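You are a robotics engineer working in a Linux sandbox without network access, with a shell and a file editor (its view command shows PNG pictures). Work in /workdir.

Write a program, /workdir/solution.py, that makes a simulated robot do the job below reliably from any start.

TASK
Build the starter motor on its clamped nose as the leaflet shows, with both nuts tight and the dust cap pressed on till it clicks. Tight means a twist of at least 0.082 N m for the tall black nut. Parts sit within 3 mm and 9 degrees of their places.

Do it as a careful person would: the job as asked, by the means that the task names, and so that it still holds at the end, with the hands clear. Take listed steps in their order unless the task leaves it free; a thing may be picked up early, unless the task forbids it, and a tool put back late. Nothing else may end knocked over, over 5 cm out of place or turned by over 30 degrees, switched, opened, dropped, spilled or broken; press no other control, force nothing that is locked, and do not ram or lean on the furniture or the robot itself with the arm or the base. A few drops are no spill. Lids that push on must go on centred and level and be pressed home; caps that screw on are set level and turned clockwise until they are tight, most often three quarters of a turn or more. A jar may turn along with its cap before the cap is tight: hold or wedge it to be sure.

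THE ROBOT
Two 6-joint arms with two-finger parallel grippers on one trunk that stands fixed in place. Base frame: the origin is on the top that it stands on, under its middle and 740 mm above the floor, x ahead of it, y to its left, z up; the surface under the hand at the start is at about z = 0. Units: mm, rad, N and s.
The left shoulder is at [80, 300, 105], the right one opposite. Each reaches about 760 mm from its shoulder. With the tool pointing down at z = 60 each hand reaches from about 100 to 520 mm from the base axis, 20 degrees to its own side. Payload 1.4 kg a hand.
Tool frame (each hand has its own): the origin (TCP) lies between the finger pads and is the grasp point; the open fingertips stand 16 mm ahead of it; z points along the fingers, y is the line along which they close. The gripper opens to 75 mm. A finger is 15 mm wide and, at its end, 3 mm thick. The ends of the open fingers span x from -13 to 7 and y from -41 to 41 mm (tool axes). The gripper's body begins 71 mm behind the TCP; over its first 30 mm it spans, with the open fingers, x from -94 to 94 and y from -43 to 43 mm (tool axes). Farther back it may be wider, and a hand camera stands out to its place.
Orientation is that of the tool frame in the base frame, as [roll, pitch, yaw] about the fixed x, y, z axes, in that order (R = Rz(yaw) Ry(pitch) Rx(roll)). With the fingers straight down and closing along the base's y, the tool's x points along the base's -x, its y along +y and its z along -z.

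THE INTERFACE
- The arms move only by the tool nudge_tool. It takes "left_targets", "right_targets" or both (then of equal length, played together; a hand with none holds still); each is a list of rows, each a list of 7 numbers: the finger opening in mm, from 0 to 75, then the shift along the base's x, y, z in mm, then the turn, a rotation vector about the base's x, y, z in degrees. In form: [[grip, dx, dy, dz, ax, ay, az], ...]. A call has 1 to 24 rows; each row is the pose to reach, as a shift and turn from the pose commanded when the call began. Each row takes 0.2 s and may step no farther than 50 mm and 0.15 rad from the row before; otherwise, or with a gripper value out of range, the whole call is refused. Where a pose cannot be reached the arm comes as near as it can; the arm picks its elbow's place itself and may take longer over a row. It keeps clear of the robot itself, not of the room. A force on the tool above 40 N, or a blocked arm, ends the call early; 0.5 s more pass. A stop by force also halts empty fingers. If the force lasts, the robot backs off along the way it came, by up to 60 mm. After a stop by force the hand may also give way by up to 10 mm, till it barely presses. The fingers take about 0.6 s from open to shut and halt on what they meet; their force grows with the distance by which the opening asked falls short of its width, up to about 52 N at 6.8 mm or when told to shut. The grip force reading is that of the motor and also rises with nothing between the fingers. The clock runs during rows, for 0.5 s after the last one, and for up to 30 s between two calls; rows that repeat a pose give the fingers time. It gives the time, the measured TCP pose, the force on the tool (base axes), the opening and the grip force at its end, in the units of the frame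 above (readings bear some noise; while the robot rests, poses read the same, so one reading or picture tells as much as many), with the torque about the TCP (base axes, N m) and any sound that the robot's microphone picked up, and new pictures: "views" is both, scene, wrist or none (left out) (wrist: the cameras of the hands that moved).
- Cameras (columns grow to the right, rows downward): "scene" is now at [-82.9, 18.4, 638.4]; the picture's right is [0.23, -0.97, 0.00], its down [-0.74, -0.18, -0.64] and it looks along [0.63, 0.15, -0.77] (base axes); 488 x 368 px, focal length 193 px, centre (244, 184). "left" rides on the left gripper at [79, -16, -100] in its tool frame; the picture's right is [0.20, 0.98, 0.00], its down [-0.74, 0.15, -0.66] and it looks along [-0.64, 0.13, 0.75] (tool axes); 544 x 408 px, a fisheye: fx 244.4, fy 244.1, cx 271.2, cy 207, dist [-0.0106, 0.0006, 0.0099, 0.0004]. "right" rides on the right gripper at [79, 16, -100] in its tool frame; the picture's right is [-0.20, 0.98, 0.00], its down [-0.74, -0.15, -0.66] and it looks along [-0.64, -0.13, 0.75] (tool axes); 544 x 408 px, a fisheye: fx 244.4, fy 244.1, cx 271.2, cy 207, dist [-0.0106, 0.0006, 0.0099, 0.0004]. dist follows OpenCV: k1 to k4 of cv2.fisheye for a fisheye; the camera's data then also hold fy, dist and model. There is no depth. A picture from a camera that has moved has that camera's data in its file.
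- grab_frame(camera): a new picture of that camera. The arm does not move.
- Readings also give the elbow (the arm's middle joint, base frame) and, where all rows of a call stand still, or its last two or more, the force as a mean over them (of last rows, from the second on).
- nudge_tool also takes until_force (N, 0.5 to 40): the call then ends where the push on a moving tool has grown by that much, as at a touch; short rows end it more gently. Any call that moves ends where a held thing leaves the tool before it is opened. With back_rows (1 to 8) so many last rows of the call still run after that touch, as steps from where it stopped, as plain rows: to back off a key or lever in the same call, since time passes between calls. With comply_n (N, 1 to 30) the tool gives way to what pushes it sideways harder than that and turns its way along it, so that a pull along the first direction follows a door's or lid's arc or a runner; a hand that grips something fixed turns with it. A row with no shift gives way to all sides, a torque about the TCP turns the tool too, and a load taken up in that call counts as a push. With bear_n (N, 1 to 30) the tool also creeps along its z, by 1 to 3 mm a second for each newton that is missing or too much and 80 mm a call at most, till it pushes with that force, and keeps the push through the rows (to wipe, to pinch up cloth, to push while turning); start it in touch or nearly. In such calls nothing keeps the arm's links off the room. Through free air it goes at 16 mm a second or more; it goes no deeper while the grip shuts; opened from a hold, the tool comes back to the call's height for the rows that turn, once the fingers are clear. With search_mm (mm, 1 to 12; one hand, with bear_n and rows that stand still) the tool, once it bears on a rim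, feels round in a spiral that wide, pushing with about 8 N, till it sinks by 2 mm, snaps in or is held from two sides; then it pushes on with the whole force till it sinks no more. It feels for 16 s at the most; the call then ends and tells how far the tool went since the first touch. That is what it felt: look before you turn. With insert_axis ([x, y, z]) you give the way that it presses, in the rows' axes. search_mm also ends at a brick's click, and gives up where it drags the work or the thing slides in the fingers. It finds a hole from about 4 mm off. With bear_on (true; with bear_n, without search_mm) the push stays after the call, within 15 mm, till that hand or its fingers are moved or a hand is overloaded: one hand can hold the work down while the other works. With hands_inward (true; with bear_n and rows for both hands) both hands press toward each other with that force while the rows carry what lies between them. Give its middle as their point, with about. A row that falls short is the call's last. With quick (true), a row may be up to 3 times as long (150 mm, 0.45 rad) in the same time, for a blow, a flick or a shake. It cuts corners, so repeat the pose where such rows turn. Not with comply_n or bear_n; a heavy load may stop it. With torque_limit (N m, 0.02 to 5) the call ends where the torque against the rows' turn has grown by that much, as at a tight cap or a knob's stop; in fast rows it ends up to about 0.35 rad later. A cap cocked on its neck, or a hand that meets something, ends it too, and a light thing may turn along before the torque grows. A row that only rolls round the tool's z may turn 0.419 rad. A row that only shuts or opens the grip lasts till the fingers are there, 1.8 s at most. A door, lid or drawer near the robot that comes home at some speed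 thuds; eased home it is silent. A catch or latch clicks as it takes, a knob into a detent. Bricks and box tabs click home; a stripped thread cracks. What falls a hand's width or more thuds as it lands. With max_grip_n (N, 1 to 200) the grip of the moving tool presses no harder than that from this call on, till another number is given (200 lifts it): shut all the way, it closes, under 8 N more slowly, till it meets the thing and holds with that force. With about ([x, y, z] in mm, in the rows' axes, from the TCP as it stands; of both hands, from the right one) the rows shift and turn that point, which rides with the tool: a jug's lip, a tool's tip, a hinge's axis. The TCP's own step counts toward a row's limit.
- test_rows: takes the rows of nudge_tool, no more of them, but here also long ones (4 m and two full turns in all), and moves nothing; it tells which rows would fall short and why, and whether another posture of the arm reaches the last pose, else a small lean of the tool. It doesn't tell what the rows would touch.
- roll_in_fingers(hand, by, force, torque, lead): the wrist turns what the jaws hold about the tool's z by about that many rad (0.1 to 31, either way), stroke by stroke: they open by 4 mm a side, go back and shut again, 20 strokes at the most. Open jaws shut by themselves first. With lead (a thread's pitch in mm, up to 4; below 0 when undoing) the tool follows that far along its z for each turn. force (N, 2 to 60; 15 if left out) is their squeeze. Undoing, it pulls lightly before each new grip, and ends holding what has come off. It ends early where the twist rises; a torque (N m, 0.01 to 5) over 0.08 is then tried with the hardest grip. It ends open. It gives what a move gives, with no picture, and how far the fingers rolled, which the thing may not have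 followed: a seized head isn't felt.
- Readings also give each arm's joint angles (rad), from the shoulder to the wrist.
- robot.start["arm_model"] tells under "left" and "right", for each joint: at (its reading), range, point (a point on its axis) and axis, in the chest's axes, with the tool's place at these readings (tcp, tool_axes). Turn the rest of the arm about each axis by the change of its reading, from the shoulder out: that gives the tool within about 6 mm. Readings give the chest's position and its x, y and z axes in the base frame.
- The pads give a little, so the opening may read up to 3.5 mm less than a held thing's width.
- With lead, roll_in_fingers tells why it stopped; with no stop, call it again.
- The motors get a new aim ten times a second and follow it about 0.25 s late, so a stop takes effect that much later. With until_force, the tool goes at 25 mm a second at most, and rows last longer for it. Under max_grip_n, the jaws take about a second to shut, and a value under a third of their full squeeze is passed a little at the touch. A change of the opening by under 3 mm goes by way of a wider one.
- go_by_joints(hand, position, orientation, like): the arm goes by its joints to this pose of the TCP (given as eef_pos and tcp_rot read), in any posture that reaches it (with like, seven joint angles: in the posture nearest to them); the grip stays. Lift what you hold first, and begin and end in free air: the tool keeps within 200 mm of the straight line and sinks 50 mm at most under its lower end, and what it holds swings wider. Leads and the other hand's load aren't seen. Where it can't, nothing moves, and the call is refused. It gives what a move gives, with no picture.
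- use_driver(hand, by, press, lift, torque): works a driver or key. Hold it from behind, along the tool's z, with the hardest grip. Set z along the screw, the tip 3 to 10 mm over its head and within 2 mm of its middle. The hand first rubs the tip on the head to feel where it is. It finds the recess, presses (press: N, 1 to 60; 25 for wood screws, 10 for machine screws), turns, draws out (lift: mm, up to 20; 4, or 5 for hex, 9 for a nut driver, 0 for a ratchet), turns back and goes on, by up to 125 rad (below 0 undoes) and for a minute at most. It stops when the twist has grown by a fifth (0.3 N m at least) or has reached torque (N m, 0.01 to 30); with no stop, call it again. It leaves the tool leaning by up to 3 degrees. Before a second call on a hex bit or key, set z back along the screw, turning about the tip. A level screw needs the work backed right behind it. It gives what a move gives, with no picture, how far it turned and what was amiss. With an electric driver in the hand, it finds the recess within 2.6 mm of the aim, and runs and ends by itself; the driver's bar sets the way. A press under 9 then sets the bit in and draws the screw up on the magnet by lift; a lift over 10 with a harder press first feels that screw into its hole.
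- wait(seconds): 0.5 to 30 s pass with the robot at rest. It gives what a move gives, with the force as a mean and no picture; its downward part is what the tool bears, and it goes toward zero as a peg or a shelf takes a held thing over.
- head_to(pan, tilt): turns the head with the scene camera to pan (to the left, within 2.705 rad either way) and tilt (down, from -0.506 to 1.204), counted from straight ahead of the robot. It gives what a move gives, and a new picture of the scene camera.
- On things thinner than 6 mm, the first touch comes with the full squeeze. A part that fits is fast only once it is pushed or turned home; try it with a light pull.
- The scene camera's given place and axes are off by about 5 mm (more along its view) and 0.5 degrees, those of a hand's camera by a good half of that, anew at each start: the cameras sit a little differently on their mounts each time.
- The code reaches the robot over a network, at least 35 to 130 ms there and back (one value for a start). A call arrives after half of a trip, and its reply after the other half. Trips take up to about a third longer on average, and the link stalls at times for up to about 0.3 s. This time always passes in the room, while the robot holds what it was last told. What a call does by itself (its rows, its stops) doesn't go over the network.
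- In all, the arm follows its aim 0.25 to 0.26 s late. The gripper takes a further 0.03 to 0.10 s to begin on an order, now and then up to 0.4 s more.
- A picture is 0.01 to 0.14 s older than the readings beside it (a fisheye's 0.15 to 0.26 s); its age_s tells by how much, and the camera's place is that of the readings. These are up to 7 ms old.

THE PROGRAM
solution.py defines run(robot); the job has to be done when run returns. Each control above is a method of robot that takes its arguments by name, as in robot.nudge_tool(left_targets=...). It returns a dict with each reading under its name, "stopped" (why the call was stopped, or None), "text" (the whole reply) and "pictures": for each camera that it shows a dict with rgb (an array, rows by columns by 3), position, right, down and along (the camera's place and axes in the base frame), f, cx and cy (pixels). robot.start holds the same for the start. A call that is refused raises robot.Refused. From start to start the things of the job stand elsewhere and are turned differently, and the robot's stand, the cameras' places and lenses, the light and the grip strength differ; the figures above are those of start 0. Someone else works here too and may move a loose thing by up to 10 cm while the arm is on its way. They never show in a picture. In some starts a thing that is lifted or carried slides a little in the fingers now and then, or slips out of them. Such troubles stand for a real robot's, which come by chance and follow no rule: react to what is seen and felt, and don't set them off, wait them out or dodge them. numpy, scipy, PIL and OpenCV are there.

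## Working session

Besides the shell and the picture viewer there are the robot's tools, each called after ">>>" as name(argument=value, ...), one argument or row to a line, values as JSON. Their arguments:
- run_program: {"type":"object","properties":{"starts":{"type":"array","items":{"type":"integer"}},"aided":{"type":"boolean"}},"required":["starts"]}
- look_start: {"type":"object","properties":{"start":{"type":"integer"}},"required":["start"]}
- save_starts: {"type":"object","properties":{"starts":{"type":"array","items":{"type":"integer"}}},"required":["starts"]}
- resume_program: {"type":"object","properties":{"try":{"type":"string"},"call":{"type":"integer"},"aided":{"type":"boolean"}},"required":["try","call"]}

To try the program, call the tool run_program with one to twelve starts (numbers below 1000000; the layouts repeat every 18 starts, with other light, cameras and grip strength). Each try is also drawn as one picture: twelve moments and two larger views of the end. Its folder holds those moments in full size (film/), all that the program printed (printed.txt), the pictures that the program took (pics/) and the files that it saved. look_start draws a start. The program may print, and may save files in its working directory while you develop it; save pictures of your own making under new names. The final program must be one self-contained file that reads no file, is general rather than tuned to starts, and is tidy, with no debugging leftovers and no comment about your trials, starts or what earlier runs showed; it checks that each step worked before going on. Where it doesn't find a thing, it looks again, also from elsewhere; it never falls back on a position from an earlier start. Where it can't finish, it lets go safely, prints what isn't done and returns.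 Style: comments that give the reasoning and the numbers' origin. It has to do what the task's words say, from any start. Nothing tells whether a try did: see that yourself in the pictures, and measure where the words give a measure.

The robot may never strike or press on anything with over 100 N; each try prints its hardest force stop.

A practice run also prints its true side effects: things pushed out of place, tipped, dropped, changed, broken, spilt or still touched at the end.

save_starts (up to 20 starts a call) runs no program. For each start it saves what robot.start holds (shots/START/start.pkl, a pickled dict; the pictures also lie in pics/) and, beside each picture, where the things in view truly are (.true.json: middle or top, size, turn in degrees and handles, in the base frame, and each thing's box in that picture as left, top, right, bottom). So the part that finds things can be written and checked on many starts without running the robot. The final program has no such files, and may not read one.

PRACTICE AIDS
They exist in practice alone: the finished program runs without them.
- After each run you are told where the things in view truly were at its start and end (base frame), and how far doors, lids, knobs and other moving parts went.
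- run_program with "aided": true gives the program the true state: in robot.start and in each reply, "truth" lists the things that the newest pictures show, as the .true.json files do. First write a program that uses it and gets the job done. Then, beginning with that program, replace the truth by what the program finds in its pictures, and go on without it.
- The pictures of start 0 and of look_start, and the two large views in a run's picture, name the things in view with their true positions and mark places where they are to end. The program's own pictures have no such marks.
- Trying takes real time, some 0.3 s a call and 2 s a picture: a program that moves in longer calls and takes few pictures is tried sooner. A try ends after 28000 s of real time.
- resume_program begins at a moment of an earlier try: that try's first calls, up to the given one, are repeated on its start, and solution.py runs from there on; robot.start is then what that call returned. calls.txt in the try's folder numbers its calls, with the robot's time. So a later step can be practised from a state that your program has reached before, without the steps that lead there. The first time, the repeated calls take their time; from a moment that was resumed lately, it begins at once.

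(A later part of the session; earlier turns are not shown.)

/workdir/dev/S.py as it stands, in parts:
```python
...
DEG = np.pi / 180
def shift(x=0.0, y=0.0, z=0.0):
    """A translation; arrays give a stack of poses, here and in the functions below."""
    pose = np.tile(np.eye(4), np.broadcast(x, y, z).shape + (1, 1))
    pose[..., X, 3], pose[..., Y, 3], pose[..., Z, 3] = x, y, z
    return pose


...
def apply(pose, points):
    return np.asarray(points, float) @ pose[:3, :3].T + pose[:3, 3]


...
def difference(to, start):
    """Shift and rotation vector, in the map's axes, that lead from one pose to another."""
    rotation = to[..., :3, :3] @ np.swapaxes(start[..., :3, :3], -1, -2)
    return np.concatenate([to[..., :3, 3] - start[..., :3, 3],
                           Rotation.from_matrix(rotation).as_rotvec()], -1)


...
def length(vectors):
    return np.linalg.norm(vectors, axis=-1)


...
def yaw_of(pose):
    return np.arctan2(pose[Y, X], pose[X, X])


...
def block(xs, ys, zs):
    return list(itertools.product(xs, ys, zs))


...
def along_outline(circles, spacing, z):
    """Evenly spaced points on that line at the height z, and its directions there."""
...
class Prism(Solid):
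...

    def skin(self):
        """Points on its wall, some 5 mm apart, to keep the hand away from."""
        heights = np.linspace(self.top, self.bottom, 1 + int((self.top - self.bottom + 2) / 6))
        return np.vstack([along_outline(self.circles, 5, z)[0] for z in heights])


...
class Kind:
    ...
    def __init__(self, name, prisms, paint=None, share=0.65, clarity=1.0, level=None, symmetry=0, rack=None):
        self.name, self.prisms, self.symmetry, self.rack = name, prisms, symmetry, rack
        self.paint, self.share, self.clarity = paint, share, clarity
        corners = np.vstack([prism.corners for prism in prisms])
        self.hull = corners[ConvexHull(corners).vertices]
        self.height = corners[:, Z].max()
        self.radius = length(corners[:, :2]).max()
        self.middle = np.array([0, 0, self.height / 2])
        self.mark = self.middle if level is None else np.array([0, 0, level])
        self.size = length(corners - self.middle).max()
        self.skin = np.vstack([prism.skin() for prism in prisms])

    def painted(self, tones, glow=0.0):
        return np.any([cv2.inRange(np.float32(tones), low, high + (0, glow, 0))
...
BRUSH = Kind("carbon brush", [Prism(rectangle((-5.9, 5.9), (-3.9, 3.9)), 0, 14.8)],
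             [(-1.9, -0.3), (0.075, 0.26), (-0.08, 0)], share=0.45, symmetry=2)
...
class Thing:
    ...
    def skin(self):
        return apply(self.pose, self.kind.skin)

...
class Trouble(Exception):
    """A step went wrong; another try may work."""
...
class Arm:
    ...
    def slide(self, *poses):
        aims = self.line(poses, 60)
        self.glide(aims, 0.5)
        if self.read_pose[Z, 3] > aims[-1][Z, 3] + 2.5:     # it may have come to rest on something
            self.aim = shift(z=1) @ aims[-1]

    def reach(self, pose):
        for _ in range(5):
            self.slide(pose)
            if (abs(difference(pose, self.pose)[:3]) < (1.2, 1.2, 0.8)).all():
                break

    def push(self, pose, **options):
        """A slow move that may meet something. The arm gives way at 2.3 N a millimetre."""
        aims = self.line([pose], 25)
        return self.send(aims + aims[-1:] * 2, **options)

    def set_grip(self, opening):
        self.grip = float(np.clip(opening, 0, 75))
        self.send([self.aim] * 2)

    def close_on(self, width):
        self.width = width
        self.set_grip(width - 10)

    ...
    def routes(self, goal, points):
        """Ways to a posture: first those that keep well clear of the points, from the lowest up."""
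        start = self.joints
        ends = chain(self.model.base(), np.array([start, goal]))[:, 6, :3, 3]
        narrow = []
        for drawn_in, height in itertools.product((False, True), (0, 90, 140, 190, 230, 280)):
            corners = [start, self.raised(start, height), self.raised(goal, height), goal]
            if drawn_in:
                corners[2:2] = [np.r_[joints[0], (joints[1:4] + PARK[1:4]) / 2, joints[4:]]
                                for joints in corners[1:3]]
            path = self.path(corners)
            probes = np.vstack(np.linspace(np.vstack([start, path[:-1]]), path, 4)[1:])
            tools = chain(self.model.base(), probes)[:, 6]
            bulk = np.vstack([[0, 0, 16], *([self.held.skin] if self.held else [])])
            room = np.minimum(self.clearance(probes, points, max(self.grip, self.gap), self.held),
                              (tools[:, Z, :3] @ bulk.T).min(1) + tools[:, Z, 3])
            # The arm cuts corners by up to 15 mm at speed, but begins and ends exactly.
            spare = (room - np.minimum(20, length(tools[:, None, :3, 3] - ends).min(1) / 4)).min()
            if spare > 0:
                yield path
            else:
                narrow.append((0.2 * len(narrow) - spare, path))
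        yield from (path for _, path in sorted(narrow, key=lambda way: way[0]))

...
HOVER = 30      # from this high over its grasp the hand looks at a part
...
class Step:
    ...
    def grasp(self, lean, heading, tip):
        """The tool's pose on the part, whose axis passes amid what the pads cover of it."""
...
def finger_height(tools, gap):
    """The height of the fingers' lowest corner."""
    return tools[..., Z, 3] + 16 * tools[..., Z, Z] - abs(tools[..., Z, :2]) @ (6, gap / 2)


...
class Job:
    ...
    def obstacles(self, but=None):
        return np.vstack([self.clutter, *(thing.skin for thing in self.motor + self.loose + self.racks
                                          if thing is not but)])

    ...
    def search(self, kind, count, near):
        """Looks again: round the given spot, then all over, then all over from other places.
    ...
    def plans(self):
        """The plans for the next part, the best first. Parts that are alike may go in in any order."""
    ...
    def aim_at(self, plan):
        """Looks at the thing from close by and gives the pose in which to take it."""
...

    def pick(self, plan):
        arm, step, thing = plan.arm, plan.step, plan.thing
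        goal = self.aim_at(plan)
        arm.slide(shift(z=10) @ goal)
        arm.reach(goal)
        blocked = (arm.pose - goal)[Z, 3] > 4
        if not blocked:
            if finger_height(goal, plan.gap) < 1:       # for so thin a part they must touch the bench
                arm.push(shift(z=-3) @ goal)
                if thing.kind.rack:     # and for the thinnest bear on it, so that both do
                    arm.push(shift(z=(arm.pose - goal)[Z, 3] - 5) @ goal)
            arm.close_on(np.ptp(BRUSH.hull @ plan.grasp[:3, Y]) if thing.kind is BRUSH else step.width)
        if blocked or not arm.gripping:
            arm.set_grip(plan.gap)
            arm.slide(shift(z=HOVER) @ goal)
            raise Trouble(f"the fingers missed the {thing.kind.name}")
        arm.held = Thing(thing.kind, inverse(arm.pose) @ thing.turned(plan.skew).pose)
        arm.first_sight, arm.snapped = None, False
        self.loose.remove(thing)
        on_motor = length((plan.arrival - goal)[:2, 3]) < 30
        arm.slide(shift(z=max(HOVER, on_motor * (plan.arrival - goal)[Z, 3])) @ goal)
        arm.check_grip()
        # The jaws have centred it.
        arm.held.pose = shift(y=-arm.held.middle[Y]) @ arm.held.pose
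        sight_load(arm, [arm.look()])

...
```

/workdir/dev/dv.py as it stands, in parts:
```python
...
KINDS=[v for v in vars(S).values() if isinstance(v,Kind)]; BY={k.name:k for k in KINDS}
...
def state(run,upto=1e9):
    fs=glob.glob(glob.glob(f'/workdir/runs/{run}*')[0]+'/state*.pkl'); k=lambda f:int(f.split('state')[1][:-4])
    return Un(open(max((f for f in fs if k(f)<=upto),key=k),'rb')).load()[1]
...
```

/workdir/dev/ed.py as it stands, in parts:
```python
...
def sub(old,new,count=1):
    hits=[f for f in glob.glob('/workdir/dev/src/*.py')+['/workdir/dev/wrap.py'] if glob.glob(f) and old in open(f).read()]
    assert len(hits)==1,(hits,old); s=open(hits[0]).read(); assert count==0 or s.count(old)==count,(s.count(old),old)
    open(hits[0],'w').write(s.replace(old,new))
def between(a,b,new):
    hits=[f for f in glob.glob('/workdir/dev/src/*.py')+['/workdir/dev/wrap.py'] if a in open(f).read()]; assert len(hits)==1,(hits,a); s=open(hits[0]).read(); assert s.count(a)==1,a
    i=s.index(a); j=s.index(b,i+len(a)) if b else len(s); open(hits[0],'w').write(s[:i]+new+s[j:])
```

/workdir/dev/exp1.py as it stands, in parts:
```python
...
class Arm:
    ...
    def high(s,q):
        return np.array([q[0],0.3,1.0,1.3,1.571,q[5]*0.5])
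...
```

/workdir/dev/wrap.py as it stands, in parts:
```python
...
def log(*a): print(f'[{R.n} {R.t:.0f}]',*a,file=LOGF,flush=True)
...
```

```bash
cd /workdir/dev; cat ed.py; cat build.py; cat dv.py | head -60; cat l.py; python l.py 040_start146 400 470 | cut -c1-170 | head -60
```

```text
import glob
def sub(old,new,count=1):
    hits=[f for f in glob.glob('/workdir/dev/src/*.py')+['/workdir/dev/wrap.py'] if glob.glob(f) and old in open(f).read()]
    assert len(hits)==1,(hits,old); s=open(hits[0]).read(); assert count==0 or s.count(old)==count,(s.count(old),old)
    open(hits[0],'w').write(s.replace(old,new))
def between(a,b,new):
    hits=[f for f in glob.glob('/workdir/dev/src/*.py')+['/workdir/dev/wrap.py'] if a in open(f).read()]; assert len(hits)==1,(hits,a); s=open(hits[0]).read(); assert s.count(a)==1,a
    i=s.index(a); j=s.index(b,i+len(a)) if b else len(s); open(hits[0],'w').write(s[:i]+new+s[j:])
"""usage: build.py [final | devfile.py [KEY=VALUE ...]]"""
import sys,glob,os
D=os.path.dirname(os.path.abspath(__file__))
def source(): return ''.join(open(f).read() for f in sorted(glob.glob(D+'/src/*.py'))).rstrip()+'\n'
if __name__=='__main__':
    s=source(); open(D+'/S.py','w').write(s)
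    if len(sys.argv)>1:
        if sys.argv[1]!='final':
            s+='\n\nOPT=dict(%s)\n'%','.join(sys.argv[2:])+open(D+'/'+sys.argv[1]).read()
        open(D+'/../solution.py','w').write(s)
from surv import *
KINDS=[v for v in vars(S).values() if isinstance(v,Kind)]; BY={k.name:k for k in KINDS}
def grid(ims,n):
    h=max(i.shape[0] for i in ims); w=max(i.shape[1] for i in ims)
    ims=[cv2.copyMakeBorder(i,0,h-i.shape[0],0,w-i.shape[1],0) for i in ims]
    ims=ims+[np.zeros_like(ims[0])]*(-len(ims)%n)
    return np.vstack([np.hstack(ims[i:i+n]) for i in range(0,len(ims),n)])
def crop(v,tgt,half,px=300,things=(),others=(),gamma=.7,text='',second=()):
    d=np.asarray(tgt,float)-v.eye; D=length(d); z=d/D; x=unit(np.cross(z,[0,0,1.])); y=np.cross(z,x)
    a=(np.arange(px)-(px-1)/2)*2*half/px
    o=sample(v.rgb,v.project(np.asarray(tgt)+a[None,:,None]*x+a[:,None,None]*y),cv2.INTER_CUBIC)
    o=np.ascontiguousarray((255*(o[...,::-1]/255.)**gamma).astype(np.uint8))
    for A,B,c in((things,[*others,*second],(0,255,0)),(second,[*others,*things],(255,0,255))):
      if A:
        Q=visible_edges(v,A,B)[0]-v.eye
        for q in np.stack([Q@x,Q@y],-1)/(Q@z)[...,None]*D*px/2/half+(px-1)/2: cv2.circle(o,tuple((q*8).astype(int).tolist()),5,c,-1,cv2.LINE_8,3)
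    cv2.putText(o,text,(2,12),0,.42,(0,255,255),1)
    return o
def truth_thing(t):
    k=BY[t['name']]
    if t['tilt']>45: return None
    return Thing(k,shift(*t['centre'][:2],t['foot_top_z'][0])@turn(Z,t['yaw']*DEG))
import glob,os,re
class Un(pickle.Unpickler):
    def persistent_load(s,i): return None if i=='robot' else BY[i[1:]] if i[0]=='K' else STEPS[int(i[1:])] if i[0]=='S' else getattr(S,i[1:])
def dbg(run,n):
    d=glob.glob(f'/workdir/runs/{run}*')[0]; o=Un(open(f'{d}/dbg/{n:04d}.pkl','rb')).load(); v=View.__new__(View)
    for k in('pose','read','lens','gap','model'): setattr(v,k,o[k])
    v.rgb=o['rgb'] if 'rgb' in o else cv2.imread(sorted(glob.glob(f'{d}/pics/*t.png'))[sorted(glob.glob(d+'/dbg/*.png')).index(f'{d}/dbg/{n:04d}.png')])[...,::-1].copy(); v.hand=hand_solids(v.gap,v.model.nominal_mount)[:4]; v.clear=v.clear_pixels(6).astype(np.uint8); v.edges=edge_field(v.rgb); v.find_bench(o['tint'])
    return v,(Thing(o['held'].kind,v.tool@o['held'].pose) if o['held'] else None),o['motor']
np.set_printoptions(suppress=True,linewidth=200,precision=1,floatmode='fixed')
def state(run,upto=1e9):
    fs=glob.glob(glob.glob(f'/workdir/runs/{run}*')[0]+'/state*.pkl'); k=lambda f:int(f.split('state')[1][:-4])
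    return Un(open(max((f for f in fs if k(f)<=upto),key=k),'rb')).load()[1]
def views(run,n):
    d=glob.glob(f'/workdir/runs/{run}*')[0]; V=[]; J=state(run)
    for o in Un(open(f'{d}/views{n}.pkl','rb')).load():
        v=View.__new__(View); v.__dict__.update(o); v.hand=hand_solids(v.gap,v.model.nominal_mount)[:4]; v.clear=v.clear_pixels(6).astype(np.uint8); v.edges=edge_field(v.rgb)
        v.find_bench(J.arms[int(v.model.nominal_base[1,3]<0)].tint); V.append(v)
    return V
def tfind(kind,count,V,known,least=.06):
    LK=S.likeness
    def lk(t,vs,o):
        s=LK(t,vs,o); sc=score([t],vs,o)
        if sc>least: print('  ',t.middle.round().astype(int),'L%.0f s%.0f p%.0f n%d'%(100*s,100*sc,100*paint_share(t,vs,o),len(vs)))
        return s
    S.likeness=lk; r=find(kind,count,V,known); S.likeness=LK; return r
"""l.py run [from] [to] [-a]: compact log"""
import sys,glob,re
A=[a for a in sys.argv[1:] if a!='-a']; d=glob.glob(f'/workdir/runs/{A[0]}*')[0]; lo=int(A[1]) if len(A)>1 else 0; hi=int(A[2]) if len(A)>2 else 1e9; n=0
for l in open(d+'/log.txt'):
    m=re.match(r'\[(\d+) (\d+)\]',l)
    if m: n=int(m[1]); l=(m[1] if 'STEP' not in l else m[0])+l[m.end():]
    l=re.sub(r' +',' ',l).replace('[ ','[').rstrip().replace(' yaw 0.0','').replace(' yaw -0.0',''); l=re.sub(r'(?<![\d])(-?)0\.(\d)',r'\1.\2',l)
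    if '-a' not in sys.argv and re.match(r'\d+ [lr] \d+ d .* g[\d.]+ Fz-?\d$',l) and '{' not in l: continue
    if '-a' not in sys.argv and ' surv ' in l: continue
    if lo<=n<=hi: print(re.sub(r"(?<=\d)\.0\b","",l)[:170])
403 find brown brush plate 7 [427 302 4]
405 plan 4 left cost 1 lean 25
409 like [427.4 303.5 4.5] [.7 1.1 .0] -0 L41 s41 p51
410 l 4 d [2.4 .0 -20.8] 1 g69 Fz29
411 l 3 d [.0 -.0 -11] 0 g69 Fz17 stopped in row 2 (left hand): the force on the tool passed its limit at 52 N (the readings are from after the stop); the commanded pose 
411 PRINT Trying again: stopped in row 2 (left hand): the force on the tool passed its limit at 52 N
[411 526] STEP 4 brown brush plate cpu 104
413 plan 4 left cost 1.3 lean 32
414 l 2 d [.0 .0 .0] 0 g69 Fz16
416 l 3 d [5 1.9 .5] 6 g69 Fz11
417 like [427.3 304 4.5] [-.1 .4 .0] -0 L35 s35 p52
418 l 4 d [2.9 1 -19.2] 1 g68.7 Fz36
419 l 3 d [.0 .0 -11] 0 g69 Fz15 stopped in row 2 (left hand): the force on the tool passed its limit at 52 N (the readings are from after the stop); the commanded pose i
419 PRINT Trying again: stopped in row 2 (left hand): the force on the tool passed its limit at 52 N
[419 533] STEP 4 brown brush plate cpu 106
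421 plan 4 left cost 1.4 lean 18
422 l 2 d [.0 .0 .0] 0 g69 Fz14
425 l 32 d [17.5 -7.3 3.9] 178 g69 Fz3 stopped in row 8 (left hand): the force on the tool passed its limit at 40 N (the readings are from after the stop); the commanded 
425 PRINT Trying again: stopped in row 8 (left hand): the force on the tool passed its limit at 40 N
[425 543] STEP 4 brown brush plate cpu 107
427 plan 4 left cost 1.5 lean 25
432 like [427 303.6 4.5] [-.3 -.4 .0] 0 L41 s41 p52
433 l 4 d [-.2 -1 -20.8] 0 g68.7 Fz31
434 l 3 d [.0 -.0 -11] 0 g69 Fz18 stopped in row 2 (left hand): the force on the tool passed its limit at 54 N (the readings are from after the stop); the commanded pose 
434 PRINT Trying again: stopped in row 2 (left hand): the force on the tool passed its limit at 54 N
[434 557] STEP 4 brown brush plate cpu 109
436 plan 4 left cost 1.7 lean 32
437 l 2 d [.0 .0 .0] 0 g69 Fz18
439 l 3 d [.7 1.3 -.4] 6 g69 Fz14
440 like [426.5 303.9 4.5] [-.5 .4 .0] -0 L31 s31 p53
441 l 4 d [.0 .1 -19.6] 0 g68.7 Fz14 stopped in row 4 (left hand): the force on the tool passed its limit at 42 N (the readings are from after the stop); the commanded po
441 PRINT Trying again: stopped in row 4 (left hand): the force on the tool passed its limit at 42 N
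[441 563] STEP 4 brown brush plate cpu 111
443 plan 4 left cost 1.6 lean 40
444 l 2 d [.0 .0 .0] 0 g69 Fz15
446 l 3 d [-.0 1.7 -1] 7 g69 Fz11
447 like [426.6 304.2 4.5] [.2 .3 .0] -0 L30 s30 p47
448 l 4 d [.7 .6 -19.9] 1 g68.7 Fz33
449 l 3 d [.0 .0 -11] 0 g69 Fz8 stopped in row 2 (left hand): the force on the tool passed its limit at 52 N (the readings are from after the stop); the commanded pose is
449 PRINT Trying again: stopped in row 2 (left hand): the force on the tool passed its limit at 52 N
[449 570] STEP 4 brown brush plate cpu 113
451 plan 4 left cost 1.7 lean 18
455 like [427.8 307.1 4.5] [1.2 2.9 .0] 1 L39 s39 p48
456 l 4 d [5.6 10.7 -19] 3 g69 Fz36
457 l 3 d [.0 -.0 -11] 0 g68.7 Fz16 stopped in row 2 (left hand): the force on the tool passed its limit at 55 N (the readings are from after the stop); the commanded pos
457 PRINT Trying again: stopped in row 2 (left hand): the force on the tool passed its limit at 55 N
[457 578] STEP 4 brown brush plate cpu 115
459 plan 4 left cost 2.1 lean 25
460 l 2 d [.0 .0 .0] 0 g68.7 Fz18
463 like [427.5 306.4 4.5] [-.3 -.7 .0] 0 L38 s38 p48
464 l 4 d [4.1 4.5 -19.5] 2 g69 Fz31
465 l 3 d [.0 -.0 -11] 0 g69 Fz15 stopped in row 2 (left hand): the force on the tool passed its limit at 46 N (the readings are from after the stop); the commanded pose 
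465 PRINT Trying again: stopped in row 2 (left hand): the force on the tool passed its limit at 46 N
[465 586] STEP 4 brown brush plate cpu 117
467 plan 4 left cost 2.2 lean 32
468 l 2 d [.0 .0 .0] 0 g69 Fz16
```

```bash
cd /workdir/dev; cat > e1.py <<'EOF'
from ed import *
sub('''        """Points on its wall, some 5 mm apart, to keep the hand away from."""
        heights = np.linspace(self.top, self.bottom, 1 + int((self.top - self.bottom + 2) / 6))
        return np.vstack([along_outline(self.circles, 5, z)[0] for z in heights])
''','''        """Points on its wall, some 5 mm apart."""
        heights = np.linspace(self.top, self.bottom, 1 + int((self.top - self.bottom + 2) / 6))
        return np.vstack([along_outline(self.circles, 5, z)[0] for z in heights])

    def lid(self):
        """Points on its top, where it is so wide that a finger could land within the wall."""
        points = np.array(block(*(np.arange(self.low[axis], self.high[axis], 4) for axis in (X, Y)), [self.top]))
        keep = (points @ self.normals + self.offsets)[:, abs(self.normals[Z]) < 0.5].max(1) < -2
        for *centre, radius in self.holes:
            keep &= length(points[:, :2] - centre) > radius
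        return points[keep]
''')
sub('''        self.skin = np.vstack([prism.skin() for prism in prisms])
''','''        self.skin = np.vstack([prism.skin() for prism in prisms])
        self.bulk = np.vstack([self.skin, prisms[0].lid()])
''')
sub('''    def skin(self):
        return apply(self.pose, self.kind.skin)
''','''    def bulk(self):
        """Points to keep the hand away from."""
        return apply(self.pose, self.kind.bulk)
''')
sub("*([self.held.skin] if self.held else [])","*([self.held.bulk] if self.held else [])")
sub("*(thing.skin for thing in self.motor","*(thing.bulk for thing in self.motor")
between('''    def pick(self, plan):''','''        arm.held = Thing(thing.kind, inverse''','''    def seize(self, plan, goal):
        """Comes down and closes the fingers. A pose in which they are blocked isn't tried again."""
        arm, kind = plan.arm, plan.thing.kind
        for move, pose in ((arm.slide, shift(z=10) @ goal), (arm.reach, goal)):
            with suppress(Trouble):
                move(pose)
            if length(difference(pose, arm.pose)[:3] / (6, 6, 4)) > 1:
                arm.barred.append(plan.pick)
                return False
        if finger_height(goal, plan.gap) < 1:       # for so thin a part they must touch the bench
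            arm.push(shift(z=-3) @ goal)
            if kind.rack:       # and for the thinnest bear on it, so that both do
                arm.push(shift(z=(arm.pose - goal)[Z, 3] - 5) @ goal)
        arm.close_on(np.ptp(BRUSH.hull @ plan.grasp[:3, Y]) if kind is BRUSH else plan.step.width)
        return arm.gripping

    def pick(self, plan):
        arm, thing = plan.arm, plan.thing
        goal = self.aim_at(plan)
        if not self.seize(plan, goal):
            arm.set_grip(plan.gap)
            arm.slide(shift(z=(goal - arm.pose)[Z, 3] + HOVER + 10) @ arm.pose)
            raise Trouble(f"the fingers missed the {thing.kind.name}")
''')
EOF
grep -n "\.skin" src/*.py wrap.py; ls ../runs | tail -5; python - <<'EOF'
import glob,re
# how far off is the hand after the slide to 10 mm over the goal?  (not logged) -> look at the reach rows
import numpy as np
v=[]
for f in glob.glob('/workdir/runs/039*/log.txt')+glob.glob('/workdir/runs/036*/log.txt'):
    L=open(f).read().split('\n')
    for i,l in enumerate(L):
        if ' like ' in l:
            k=[x for x in L[i+1:i+12] if re.search(r'\] +[lr] \d+ d',x)]
            n=0
            for x in k[1:]:
                if re.search(r'[lr] 2 d \[[ -]*0\.0 +-?0\.0 +-?0\.0\]',x): break
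                n+=1
            v.append(n)
print(np.bincount(v))
EOF
```

```text
src/c_parts.py:25:        self.skin = np.vstack([prism.skin() for prism in prisms])
src/c_parts.py:105:        return apply(self.pose, self.kind.skin)
src/f_find.py:27:    inner = apply(thing.pose, 0.75 * kind.skin[::1 + len(kind.skin) // 150] + 0.25 * kind.mark)
src/f_find.py:81:            probes = apply(thing.pose, (kind.skin[::1 + len(kind.skin) // 12] + kind.mark) / 2)
src/f_find.py:120:    posts = [Prism([(*SHOULDER[:2] * (1, side), 40)], 0, 140).skin() for side in (1, -1)]
src/g_arm.py:214:            bulk = np.vstack([[0, 0, 16], *([self.held.skin] if self.held else [])])
src/k_job.py:34:        return np.vstack([self.clutter, *(thing.skin for thing in self.motor + self.loose + self.racks
039_start140
040_start144
040_start146
040_start148
040_start151
[  2 130  84  22  10  16   4   4   2]
```

```bash
cd /workdir/dev; python - <<'EOF'
s=open('e1.py').read()
a=s.index("        for move, pose in ((arm.slide"); b=s.index("        if finger_height(goal, plan.gap) < 1: ")
s=s[:a]+'''        with suppress(Trouble):
            arm.slide(shift(z=10) @ goal)
            if (arm.pose - goal)[Z, 3] < 17:
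                arm.reach(goal)
        if (arm.pose - goal)[Z, 3] > 4:
            arm.barred.append(plan.pick)
            return False
'''+s[b:]
open('e1.py','w').write(s)
EOF
python e1.py; python build.py; export OMP_NUM_THREADS=1; python - <<'EOF'
from dv import *
for k in KINDS: print(k.name,len(k.skin),len(k.bulk))
J=state('040_start146',411)
import time
for a in J.arms: a.robot=None
J.permitted=lambda p:True
t=time.time(); P=J.plans(); print(len(P),time.time()-t)
for p in P[:5]: print(p.cost,p.arm.side,p.pick[:3,3],yaw_of(p.pick)/DEG,p.gap)
EOF
```

```text
peg 27 30
gasket rest 159 357
armature holder 288 480
nose 828 1458
large black bearing 32 48
green starter gasket 43 128
starter armature 357 358
black magnet can 306 344
brown brush plate 187 340
carbon brush 24 26
red thrust washer 11 16
alloy end cover 249 381
small blue bearing 28 39
steel stud washer 10 18
tall black nut 24 26
orange dust cap 63 102
0 2.254070520401001
```

```bash
cd /workdir/dev; python build.py wrap.py views=1; df -h /workdir | tail -1; du -sh ../runs
```

```text
/dev/vda        252G   18G   64G  22% /
15G	../runs
```

>>> run_program(
  starts=[162,164,166,169,172,173,174,175,177,178],
)

```text
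start 162: the program ran to its end; ended at 1338 s after 997 calls; force stops 0; side effects: none; picture: runs/041_start162/film.png
truly, at the start (base frame, mm): large black bearing middle [139.0, 47.0, 5.0], turned 107.0 degrees; green starter gasket middle [299.0, 285.0, 12.0], turned -53.0 degrees; starter armature middle [449.0, 260.0, 54.0], turned -116.0 degrees; black magnet can middle [179.0, 196.0, 25.0], turned -141.0 degrees; brown brush plate middle [285.0, 155.0, 5.0], turned -111.0 degrees; carbon brush middle [530.0, -155.0, 8.0], turned -92.0 degrees; carbon brush middle [506.0, -309.0, 8.0], turned -94.0 degrees; carbon brush middle [512.0, -218.0, 8.0], turned 7.0 degrees; alloy end cover middle [383.0, -115.0, 14.0], turned 37.0 degrees; small blue bearing middle [459.0, -254.0, 5.0], turned 140.0 degrees; steel stud washer middle [258.0, -92.0, 15.0], turned -62.0 degrees; steel stud washer middle [278.0, -131.0, 15.0], turned -62.0 degrees; tall black nut middle [404.0, 111.0, 6.0], turned -113.0 degrees; tall black nut middle [594.0, -311.0, 6.0], turned -128.0 degrees; orange dust cap middle [303.0, -259.0, 7.0], turned -56.0 degrees; armature holder middle [378.0, 185.0, 16.0], turned -90.0 degrees
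truly, at the end (base frame, mm): green starter gasket middle [348.0, 30.0, 51.0], turned -90.0 degrees; starter armature middle [348.0, 30.0, 86.0], turned 171.0 degrees; black magnet can middle [348.0, 30.0, 77.0], turned -142.0 degrees; brown brush plate middle [348.0, 30.0, 106.0], turned -90.0 degrees; alloy end cover middle [347.0, 30.0, 118.0], turned 90.0 degrees; small blue bearing middle [348.0, 30.0, 132.0], turned -174.0 degrees; steel stud washer middle [347.0, 66.0, 129.0], turned -35.0 degrees; steel stud washer middle [347.0, -6.0, 129.0], turned -50.0 degrees; tall black nut middle [348.0, 66.0, 135.0], turned 176.0 degrees; tall black nut middle [348.0, -6.0, 135.0], turned -152.0 degrees; orange dust cap middle [347.0, 30.0, 135.0], turned -11.0 degrees; copper lighting coil middle [263.0, -360.0, 15.0], turned 174.0 degrees; green charging coil middle [263.0, -430.0, 15.0], turned -177.0 degrees; copper lighting coil middle [323.0, -395.0, 15.0], turned 177.0 degrees; gasket rest middle [299.0, 285.0, 6.0], turned -53.0 degrees; cream source coil middle [264.0, -500.0, 18.0], turned -176.0 degrees
92 large black bearing isn't where it was
995 The motor is built.

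start 164: the program ran to its end; ended at 1379 s after 1042 calls; force stops 0; side effects: none; picture: runs/041_start164/film.png
truly, at the start (base frame, mm): large black bearing middle [449.0, 161.0, 5.0], turned 49.0 degrees; green starter gasket middle [257.0, 391.0, 12.0], turned -106.0 degrees; starter armature middle [275.0, 264.0, 54.0], turned -108.0 degrees; black magnet can middle [167.0, 180.0, 25.0], turned 177.0 degrees; brown brush plate middle [471.0, 285.0, 5.0], turned 95.0 degrees; carbon brush middle [345.0, -117.0, 8.0], turned -34.0 degrees; carbon brush middle [322.0, 290.0, 8.0], turned -176.0 degrees; carbon brush middle [352.0, 26.0, 8.0], turned 58.0 degrees; alloy end cover middle [240.0, 78.0, 14.0], turned -83.0 degrees; small blue bearing middle [489.0, 45.0, 5.0], turned 124.0 degrees; steel stud washer middle [278.0, -53.0, 15.0], turned -113.0 degrees; tall black nut middle [389.0, -188.0, 6.0], turned -75.0 degrees; tall black nut middle [307.0, -226.0, 6.0], turned 122.0 degrees; orange dust cap middle [469.0, -112.0, 7.0], turned 109.0 degrees; armature holder middle [378.0, 285.0, 16.0], turned -90.0 degrees; five-pole core middle [435.0, -326.0, 6.0], turned -76.0 degrees
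truly, at the end (base frame, mm): green starter gasket middle [348.0, 129.0, 51.0], turned 90.0 degrees; black magnet can middle [348.0, 129.0, 77.0], turned -121.0 degrees; brown brush plate middle [348.0, 130.0, 106.0], turned 90.0 degrees; alloy end cover middle [348.0, 130.0, 118.0], turned -90.0 degrees; steel stud washer middle [347.0, 166.0, 129.0], turned -22.0 degrees; steel stud washer middle [347.0, 94.0, 129.0], turned -85.0 degrees; tall black nut middle [348.0, 94.0, 135.0], turned -91.0 degrees; tall black nut middle [348.0, 166.0, 135.0], turned 115.0 degrees; orange dust cap middle [348.0, 130.0, 136.0], turned 135.0 degrees; green charging coil middle [263.0, -330.0, 15.0], turned -177.0 degrees; cream source coil middle [264.0, -400.0, 18.0], turned -176.0 degrees; gasket rest middle [257.0, 391.0, 6.0], turned -106.0 degrees; copper lighting coil middle [263.0, -260.0, 15.0], turned 174.0 degrees; green charging coil middle [323.0, -365.0, 15.0], turned -173.0 degrees; copper lighting coil middle [323.0, -295.0, 15.0], turned 177.0 degrees; armature holder middle [378.0, 285.0, 16.0], turned -90.0 degrees
219 brown brush plate has left the fingers
221 ying again: stopped in row 1 (left hand): the held thing left the tool
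1040 The motor is built.

start 166: the program ran to its end; ended at 1383 s after 1003 calls; force stops 0; side effects: none; picture: runs/041_start166/film.png
truly, at the start (base frame, mm): large black bearing middle [254.0, -119.0, 5.0], turned -170.0 degrees; green starter gasket middle [336.0, 291.0, 12.0], turned -94.0 degrees; starter armature middle [314.0, -55.0, 54.0], turned -120.0 degrees; black magnet can middle [489.0, 309.0, 25.0], turned -81.0 degrees; brown brush plate middle [158.0, 117.0, 5.0], turned 145.0 degrees; carbon brush middle [434.0, -33.0, 8.0], turned -160.0 degrees; carbon brush middle [369.0, -83.0, 8.0], turned -79.0 degrees; red thrust washer middle [314.0, -141.0, 15.0], turned -84.0 degrees; alloy end cover middle [446.0, -108.0, 14.0], turned -40.0 degrees; small blue bearing middle [105.0, -67.0, 5.0], turned 179.0 degrees; steel stud washer middle [318.0, -185.0, 15.0], turned -84.0 degrees; steel stud washer middle [323.0, -229.0, 15.0], turned -84.0 degrees; tall black nut middle [308.0, 116.0, 6.0], turned 90.0 degrees; orange dust cap middle [433.0, -238.0, 7.0], turned -92.0 degrees; gasket rest middle [336.0, 291.0, 6.0], turned -94.0 degrees; armature holder middle [378.0, 185.0, 16.0], turned -90.0 degrees
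truly, at the end (base frame, mm): green starter gasket middle [348.0, 30.0, 51.0], turned 91.0 degrees; starter armature middle [348.0, 30.0, 86.0], turned -91.0 degrees; black magnet can middle [348.0, 29.0, 77.0], turned -152.0 degrees; brown brush plate middle [349.0, 30.0, 106.0], turned 90.0 degrees; alloy end cover middle [348.0, 30.0, 118.0], turned -91.0 degrees; small blue bearing middle [348.0, 30.0, 132.0], turned -137.0 degrees; steel stud washer middle [349.0, 66.0, 129.0], turned -122.0 degrees; steel stud washer middle [349.0, -6.0, 129.0], turned -27.0 degrees; tall black nut middle [348.0, -6.0, 135.0], turned 66.0 degrees; tall black nut middle [348.0, 66.0, 135.0], turned 147.0 degrees; orange dust cap middle [348.0, 30.0, 135.0], turned -48.0 degrees; copper lighting coil middle [263.0, -360.0, 15.0], turned 174.0 degrees; green charging coil middle [263.0, -430.0, 15.0], turned -177.0 degrees; copper lighting coil middle [323.0, -395.0, 15.0], turned 177.0 degrees; green charging coil middle [323.0, -465.0, 15.0], turned -173.0 degrees; cream source coil middle [264.0, -500.0, 18.0], turned -176.0 degrees
199 black magnet can isn't where it was
1001 The motor is built.

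start 169: the program ran to its end; ended at 1534 s after 1145 calls; force stops 0; side effects: none; picture: runs/041_start169/film.png
truly, at the start (base frame, mm): large black bearing middle [240.0, 158.0, 5.0], turned -173.0 degrees; green starter gasket middle [248.0, 273.0, 12.0], turned -89.0 degrees; starter armature middle [480.0, 83.0, 54.0], turned 150.0 degrees; black magnet can middle [444.0, 292.0, 25.0], turned -163.0 degrees; brown brush plate middle [478.0, 191.0, 5.0], turned -79.0 degrees; carbon brush middle [420.0, -195.0, 8.0], turned 133.0 degrees; carbon brush middle [596.0, -242.0, 8.0], turned 106.0 degrees; carbon brush middle [410.0, 13.0, 8.0], turned 166.0 degrees; carbon brush middle [264.0, 102.0, 8.0], turned 81.0 degrees; red thrust washer middle [258.0, -144.0, 15.0], turned -85.0 degrees; alloy end cover middle [424.0, -121.0, 14.0], turned -88.0 degrees; steel stud washer middle [262.0, -188.0, 15.0], turned -85.0 degrees; steel stud washer middle [266.0, -231.0, 15.0], turned -85.0 degrees; tall black nut middle [478.0, -78.0, 6.0], turned -31.0 degrees; tall black nut middle [447.0, 4.0, 6.0], turned 148.0 degrees; orange dust cap middle [495.0, -26.0, 7.0], turned 169.0 degrees
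truly, at the end (base frame, mm): green starter gasket middle [348.0, 30.0, 51.0], turned -90.0 degrees; black magnet can middle [348.0, 29.0, 77.0], turned 124.0 degrees; brown brush plate middle [348.0, 30.0, 106.0], turned -90.0 degrees; alloy end cover middle [348.0, 30.0, 118.0], turned -90.0 degrees; steel stud washer middle [347.0, -6.0, 129.0], turned -70.0 degrees; steel stud washer middle [347.0, 66.0, 129.0], turned -117.0 degrees; tall black nut middle [348.0, 66.0, 135.0], turned -67.0 degrees; tall black nut middle [348.0, -6.0, 135.0], turned 101.0 degrees; orange dust cap middle [348.0, 30.0, 135.0], turned 127.0 degrees; copper lighting coil middle [263.0, -360.0, 15.0], turned 174.0 degrees; green charging coil middle [263.0, -430.0, 15.0], turned -177.0 degrees; gasket rest middle [248.0, 273.0, 6.0], turned -89.0 degrees; copper lighting coil middle [323.0, -395.0, 15.0], turned 177.0 degrees; cream source coil middle [264.0, -500.0, 18.0], turned -176.0 degrees; green charging coil middle [323.0, -465.0, 15.0], turned -173.0 degrees; pegged washer holder middle [262.0, -188.0, 9.0], turned -85.0 degrees
149 starter armature has left the fingers
151 ying again: stopped in row 1 (left hand): the held thing left the tool
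252 ying again: stopped in row 5 (left hand): the held thing left the tool
470 carbon brush has turned
1143 The motor is built.

start 172: the program ran to its end; ended at 1366 s after 1048 calls; force stops 0; side effects: none; picture: runs/041_start172/film.png
truly, at the start (base frame, mm): large black bearing middle [492.0, 152.0, 5.0], turned -83.0 degrees; green starter gasket middle [191.0, 176.0, 12.0], turned -122.0 degrees; starter armature middle [306.0, 81.0, 60.0], turned 157.0 degrees; black magnet can middle [397.0, 298.0, 25.0], turned 99.0 degrees; brown brush plate middle [250.0, -98.0, 5.0], turned 0.0 degrees; carbon brush middle [318.0, -324.0, 8.0], turned 61.0 degrees; carbon brush middle [504.0, -259.0, 8.0], turned -44.0 degrees; red thrust washer middle [426.0, -78.0, 15.0], turned -98.0 degrees; alloy end cover middle [207.0, -205.0, 14.0], turned 17.0 degrees; small blue bearing middle [496.0, -153.0, 5.0], turned -172.0 degrees; steel stud washer middle [419.0, -122.0, 15.0], turned -98.0 degrees; steel stud washer middle [413.0, -165.0, 15.0], turned -98.0 degrees; tall black nut middle [290.0, -215.0, 6.0], turned 7.0 degrees; orange dust cap middle [464.0, 25.0, 7.0], turned -58.0 degrees; armature holder middle [378.0, 185.0, 16.0], turned -90.0 degrees; copper lighting coil middle [323.0, -395.0, 15.0], turned 177.0 degrees
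truly, at the end (base frame, mm): green starter gasket middle [348.0, 30.0, 51.0], turned -90.0 degrees; black magnet can middle [348.0, 30.0, 77.0], turned 43.0 degrees; brown brush plate middle [348.0, 30.0, 106.0], turned 89.0 degrees; alloy end cover middle [348.0, 30.0, 118.0], turned 90.0 degrees; steel stud washer middle [347.0, 66.0, 129.0], turned -116.0 degrees; steel stud washer middle [347.0, -6.0, 129.0], turned -133.0 degrees; tall black nut middle [348.0, 66.0, 135.0], turned -63.0 degrees; tall black nut middle [348.0, -6.0, 135.0], turned -25.0 degrees; orange dust cap middle [348.0, 30.0, 135.0], turned -44.0 degrees; copper lighting coil middle [263.0, -360.0, 15.0], turned 174.0 degrees; green charging coil middle [263.0, -430.0, 15.0], turned -177.0 degrees; copper lighting coil middle [323.0, -395.0, 15.0], turned 177.0 degrees; cream source coil middle [264.0, -500.0, 18.0], turned -176.0 degrees; green charging coil middle [323.0, -465.0, 15.0], turned -173.0 degrees; gasket rest middle [191.0, 176.0, 6.0], turned -122.0 degrees; armature holder middle [378.0, 185.0, 16.0], turned -90.0 degrees
258 carbon brush isn't where it was
1046 The motor is built.

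start 173: the program ran to its end; ended at 1440 s after 1001 calls; force stops 0; side effects: none; picture: runs/041_start173/film.png
truly, at the start (base frame, mm): large black bearing middle [139.0, 169.0, 5.0], turned 48.0 degrees; green starter gasket middle [281.0, 284.0, 12.0], turned -69.0 degrees; starter armature middle [186.0, -13.0, 54.0], turned 102.0 degrees; black magnet can middle [461.0, 163.0, 25.0], turned 106.0 degrees; brown brush plate middle [252.0, 124.0, 5.0], turned -177.0 degrees; carbon brush middle [350.0, 268.0, 8.0], turned 21.0 degrees; carbon brush middle [238.0, -308.0, 8.0], turned -79.0 degrees; carbon brush middle [471.0, -218.0, 8.0], turned 47.0 degrees; red thrust washer middle [324.0, -108.0, 15.0], turned -93.0 degrees; alloy end cover middle [198.0, -147.0, 14.0], turned -24.0 degrees; small blue bearing middle [392.0, -183.0, 5.0], turned 87.0 degrees; steel stud washer middle [322.0, -152.0, 15.0], turned -93.0 degrees; steel stud washer middle [319.0, -196.0, 15.0], turned -93.0 degrees; tall black nut middle [407.0, -228.0, 6.0], turned -32.0 degrees; tall black nut middle [612.0, -248.0, 6.0], turned -166.0 degrees; orange dust cap middle [366.0, -315.0, 7.0], turned -91.0 degrees
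truly, at the end (base frame, mm): green starter gasket middle [348.0, 30.0, 51.0], turned -90.0 degrees; starter armature middle [348.0, 30.0, 86.0], turned 115.0 degrees; black magnet can middle [347.0, 29.0, 77.0], turned 61.0 degrees; brown brush plate middle [348.0, 30.0, 106.0], turned 90.0 degrees; alloy end cover middle [348.0, 30.0, 118.0], turned -90.0 degrees; small blue bearing middle [348.0, 30.0, 132.0], turned 118.0 degrees; steel stud washer middle [347.0, -6.0, 129.0], turned -126.0 degrees; steel stud washer middle [347.0, 66.0, 129.0], turned -122.0 degrees; tall black nut middle [348.0, -6.0, 135.0], turned -33.0 degrees; tall black nut middle [348.0, 66.0, 135.0], turned 108.0 degrees; orange dust cap middle [348.0, 30.0, 135.0], turned -46.0 degrees; copper lighting coil middle [263.0, -360.0, 15.0], turned 174.0 degrees; green charging coil middle [263.0, -430.0, 15.0], turned -177.0 degrees; copper lighting coil middle [323.0, -395.0, 15.0], turned 177.0 degrees; gasket rest middle [281.0, 284.0, 6.0], turned -69.0 degrees; cream source coil middle [264.0, -500.0, 18.0], turned -176.0 degrees
999 The motor is built.

start 174: the program ran to its end; ended at 500 s after 370 calls; force stops 0; side effects: none; picture: runs/041_start174/film.png
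truly, at the start (base frame, mm): large black bearing middle [190.0, 186.0, 5.0], turned 159.0 degrees; green starter gasket middle [279.0, 355.0, 12.0], turned -98.0 degrees; starter armature middle [261.0, 215.0, 54.0], turned 158.0 degrees; black magnet can middle [435.0, 392.0, 25.0], turned 75.0 degrees; brown brush plate middle [167.0, 280.0, 5.0], turned 102.0 degrees; carbon brush middle [398.0, -153.0, 8.0], turned 174.0 degrees; carbon brush middle [497.0, 13.0, 8.0], turned -23.0 degrees; carbon brush middle [436.0, -26.0, 8.0], turned -136.0 degrees; carbon brush middle [460.0, -110.0, 8.0], turned 143.0 degrees; red thrust washer middle [376.0, 17.0, 15.0], turned -118.0 degrees; alloy end cover middle [470.0, 136.0, 14.0], turned -34.0 degrees; small blue bearing middle [309.0, -214.0, 5.0], turned 54.0 degrees; steel stud washer middle [355.0, -22.0, 15.0], turned -118.0 degrees; steel stud washer middle [335.0, -61.0, 15.0], turned -118.0 degrees; tall black nut middle [249.0, 145.0, 6.0], turned 133.0 degrees; tall black nut middle [481.0, -48.0, 6.0], turned -32.0 degrees
truly, at the end (base frame, mm): large black bearing middle [348.0, 130.0, 53.0], turned 165.0 degrees; green starter gasket middle [311.0, 364.0, 8.0], turned -92.0 degrees; starter armature middle [261.0, 215.0, 54.0], turned 158.0 degrees; black magnet can middle [435.0, 392.0, 25.0], turned 75.0 degrees; brown brush plate middle [167.0, 280.0, 5.0], turned 102.0 degrees; carbon brush middle [398.0, -153.0, 8.0], turned 174.0 degrees; carbon brush middle [497.0, 13.0, 8.0], turned -23.0 degrees; carbon brush middle [436.0, -26.0, 8.0], turned -136.0 degrees; carbon brush middle [460.0, -110.0, 8.0], turned 143.0 degrees; alloy end cover middle [470.0, 136.0, 14.0], turned -34.0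 degrees; small blue bearing middle [309.0, -214.0, 5.0], turned 54.0 degrees; tall black nut middle [481.0, -48.0, 6.0], turned -32.0 degrees; orange dust cap middle [175.0, -89.0, 7.0], turned -12.0 degrees; green charging coil middle [263.0, -330.0, 15.0], turned -177.0 degrees; cream source coil middle [264.0, -400.0, 18.0], turned -176.0 degrees; gasket rest middle [279.0, 355.0, 6.0], turned -98.0 degrees
126 ying again: stopped in row 9 (left hand): the held thing left the tool
148 Trying again: no hand can bring the green starter gasket to its place
170 Trying again: no hand can bring the green starter gasket to its place
192 Trying again: no hand can bring the green starter gasket to its place
214 Trying again: no hand can bring the green starter gasket to its place
236 Trying again: no hand can bring the green starter gasket to its place
258 Trying again: no hand can bring the green starter gasket to its place
280 Trying again: no hand can bring the green starter gasket to its place
302 Trying again: no hand can bring the green starter gasket to its place
324 Trying again: no hand can bring the green starter gasket to its place
346 Trying again: no hand can bring the green starter gasket to its place
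368 Trying again: no hand can bring the green starter gasket to its place
368  tall black nut, tall black nut, orange dust cap, tightening the nuts.

start 175: the program ran to its end; ended at 1459 s after 1082 calls; force stops 0; side effects: none; picture: runs/041_start175/film.png
truly, at the start (base frame, mm): large black bearing middle [249.0, 48.0, 5.0], turned 40.0 degrees; green starter gasket middle [272.0, 253.0, 12.0], turned -111.0 degrees; starter armature middle [402.0, 305.0, 54.0], turned 18.0 degrees; black magnet can middle [531.0, 361.0, 25.0], turned 134.0 degrees; brown brush plate middle [457.0, 17.0, 5.0], turned 96.0 degrees; carbon brush middle [313.0, 137.0, 8.0], turned -163.0 degrees; carbon brush middle [384.0, -311.0, 8.0], turned -55.0 degrees; carbon brush middle [292.0, -55.0, 8.0], turned -151.0 degrees; carbon brush middle [332.0, -120.0, 8.0], turned -149.0 degrees; alloy end cover middle [436.0, -103.0, 14.0], turned -76.0 degrees; small blue bearing middle [175.0, -324.0, 5.0], turned 112.0 degrees; tall black nut middle [334.0, -233.0, 6.0], turned 92.0 degrees; orange dust cap middle [397.0, -193.0, 7.0], turned 122.0 degrees; armature holder middle [378.0, 185.0, 16.0], turned -90.0 degrees; copper lighting coil middle [323.0, -395.0, 15.0], turned 177.0 degrees; five-pole core middle [435.0, -426.0, 6.0], turned -76.0 degrees
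truly, at the end (base frame, mm): green starter gasket middle [348.0, 30.0, 51.0], turned 91.0 degrees; starter armature middle [348.0, 30.0, 86.0], turned -53.0 degrees; black magnet can middle [348.0, 31.0, 77.0], turned 114.0 degrees; brown brush plate middle [349.0, 30.0, 106.0], turned 90.0 degrees; alloy end cover middle [349.0, 30.0, 118.0], turned -90.0 degrees; small blue bearing middle [349.0, 30.0, 132.0], turned -130.0 degrees; steel stud washer middle [349.0, 66.0, 129.0], turned -35.0 degrees; steel stud washer middle [349.0, -6.0, 129.0], turned -61.0 degrees; tall black nut middle [348.0, -6.0, 135.0], turned 60.0 degrees; tall black nut middle [348.0, 66.0, 135.0], turned 26.0 degrees; orange dust cap middle [349.0, 30.0, 135.0], turned 152.0 degrees; copper lighting coil middle [263.0, -360.0, 15.0], turned 174.0 degrees; green charging coil middle [263.0, -430.0, 15.0], turned -177.0 degrees; copper lighting coil middle [323.0, -395.0, 15.0], turned 177.0 degrees; gasket rest middle [272.0, 253.0, 6.0], turned -111.0 degrees; green charging coil middle [323.0, -465.0, 15.0], turned -173.0 degrees
185 fingers missed the black magnet can
191 black magnet can isn't where it was
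1080 The motor is built.

start 177: the program ran to its end; ended at 1424 s after 1104 calls; force stops 0; side effects: none; picture: runs/041_start177/film.png
truly, at the start (base frame, mm): large black bearing middle [334.0, -78.0, 5.0], turned -129.0 degrees; green starter gasket middle [298.0, 288.0, 12.0], turned -60.0 degrees; starter armature middle [378.0, 89.0, 60.0], turned -118.0 degrees; black magnet can middle [267.0, 174.0, 25.0], turned -74.0 degrees; brown brush plate middle [451.0, 279.0, 5.0], turned -98.0 degrees; carbon brush middle [479.0, 36.0, 8.0], turned 98.0 degrees; carbon brush middle [442.0, 162.0, 8.0], turned 132.0 degrees; carbon brush middle [325.0, -238.0, 8.0], turned 119.0 degrees; carbon brush middle [380.0, -170.0, 8.0], turned 154.0 degrees; alloy end cover middle [199.0, 56.0, 14.0], turned -140.0 degrees; small blue bearing middle [495.0, -286.0, 5.0], turned 25.0 degrees; steel stud washer middle [257.0, -149.0, 15.0], turned -68.0 degrees; steel stud washer middle [273.0, -189.0, 15.0], turned -68.0 degrees; tall black nut middle [425.0, -180.0, 6.0], turned 27.0 degrees; tall black nut middle [346.0, -199.0, 6.0], turned -117.0 degrees; orange dust cap middle [382.0, -249.0, 7.0], turned -154.0 degrees
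truly, at the end (base frame, mm): green starter gasket middle [348.0, 30.0, 51.0], turned -90.0 degrees; starter armature middle [348.0, 30.0, 86.0], turned -74.0 degrees; black magnet can middle [348.0, 30.0, 77.0], turned -105.0 degrees; brown brush plate middle [348.0, 30.0, 106.0], turned 90.0 degrees; alloy end cover middle [348.0, 30.0, 118.0], turned -91.0 degrees; small blue bearing middle [348.0, 30.0, 132.0], turned 67.0 degrees; steel stud washer middle [347.0, 66.0, 129.0], turned -43.0 degrees; steel stud washer middle [347.0, -6.0, 129.0], turned -60.0 degrees; tall black nut middle [348.0, 66.0, 135.0], turned -6.0 degrees; tall black nut middle [348.0, -6.0, 135.0], turned -153.0 degrees; orange dust cap middle [348.0, 30.0, 135.0], turned -111.0 degrees; copper lighting coil middle [263.0, -360.0, 15.0], turned 174.0 degrees; green charging coil middle [263.0, -430.0, 15.0], turned -177.0 degrees; copper lighting coil middle [323.0, -395.0, 15.0], turned 177.0 degrees; gasket rest middle [298.0, 288.0, 6.0], turned -60.0 degrees; green charging coil middle [323.0, -465.0, 15.0], turned -173.0 degrees
1102 The motor is built.

start 178: the program ran to its end; ended at 1592 s after 1252 calls; force stops 0; side effects: none; picture: runs/041_start178/film.png
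truly, at the start (base frame, mm): large black bearing middle [330.0, -96.0, 5.0], turned -161.0 degrees; green starter gasket middle [262.0, 256.0, 12.0], turned -98.0 degrees; starter armature middle [484.0, 198.0, 54.0], turned 131.0 degrees; black magnet can middle [268.0, 136.0, 25.0], turned -82.0 degrees; brown brush plate middle [372.0, 303.0, 5.0], turned -25.0 degrees; carbon brush middle [266.0, 36.0, 8.0], turned 156.0 degrees; carbon brush middle [483.0, -17.0, 8.0], turned 9.0 degrees; carbon brush middle [359.0, -187.0, 8.0], turned -175.0 degrees; alloy end cover middle [496.0, -257.0, 14.0], turned -144.0 degrees; small blue bearing middle [432.0, -47.0, 5.0], turned 110.0 degrees; tall black nut middle [377.0, 120.0, 6.0], turned -15.0 degrees; orange dust cap middle [318.0, -151.0, 7.0], turned -77.0 degrees; armature holder middle [378.0, 185.0, 16.0], turned -90.0 degrees; copper lighting coil middle [323.0, -395.0, 15.0], turned 177.0 degrees; five-pole core middle [435.0, -426.0, 6.0], turned -76.0 degrees; copper lighting coil middle [263.0, -360.0, 15.0], turned 174.0 degrees
truly, at the end (base frame, mm): green starter gasket middle [348.0, 30.0, 51.0], turned -90.0 degrees; starter armature middle [348.0, 30.0, 86.0], turned 31.0 degrees; black magnet can middle [348.0, 31.0, 77.0], turned -68.0 degrees; brown brush plate middle [348.0, 30.0, 106.0], turned -91.0 degrees; alloy end cover middle [349.0, 30.0, 118.0], turned -90.0 degrees; small blue bearing middle [348.0, 30.0, 132.0], turned 123.0 degrees; steel stud washer middle [349.0, 66.0, 129.0], turned -34.0 degrees; steel stud washer middle [349.0, -6.0, 129.0], turned -48.0 degrees; tall black nut middle [348.0, -6.0, 135.0], turned -62.0 degrees; tall black nut middle [348.0,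 66.0, 135.0], turned 146.0 degrees; orange dust cap middle [349.0, 30.0, 135.0], turned -63.0 degrees; copper lighting coil middle [263.0, -360.0, 15.0], turned 174.0 degrees; green charging coil middle [263.0, -430.0, 15.0], turned -177.0 degrees; copper lighting coil middle [323.0, -395.0, 15.0], turned 177.0 degrees; gasket rest middle [262.0, 256.0, 6.0], turned -98.0 degrees; green charging coil middle [323.0, -465.0, 15.0], turned -173.0 degrees
152 ying again: stopped in row 7 (left hand): the held thing left the tool
315 starter armature won't go in
388 brown brush plate isn't where it was
1250 The motor is built.
```

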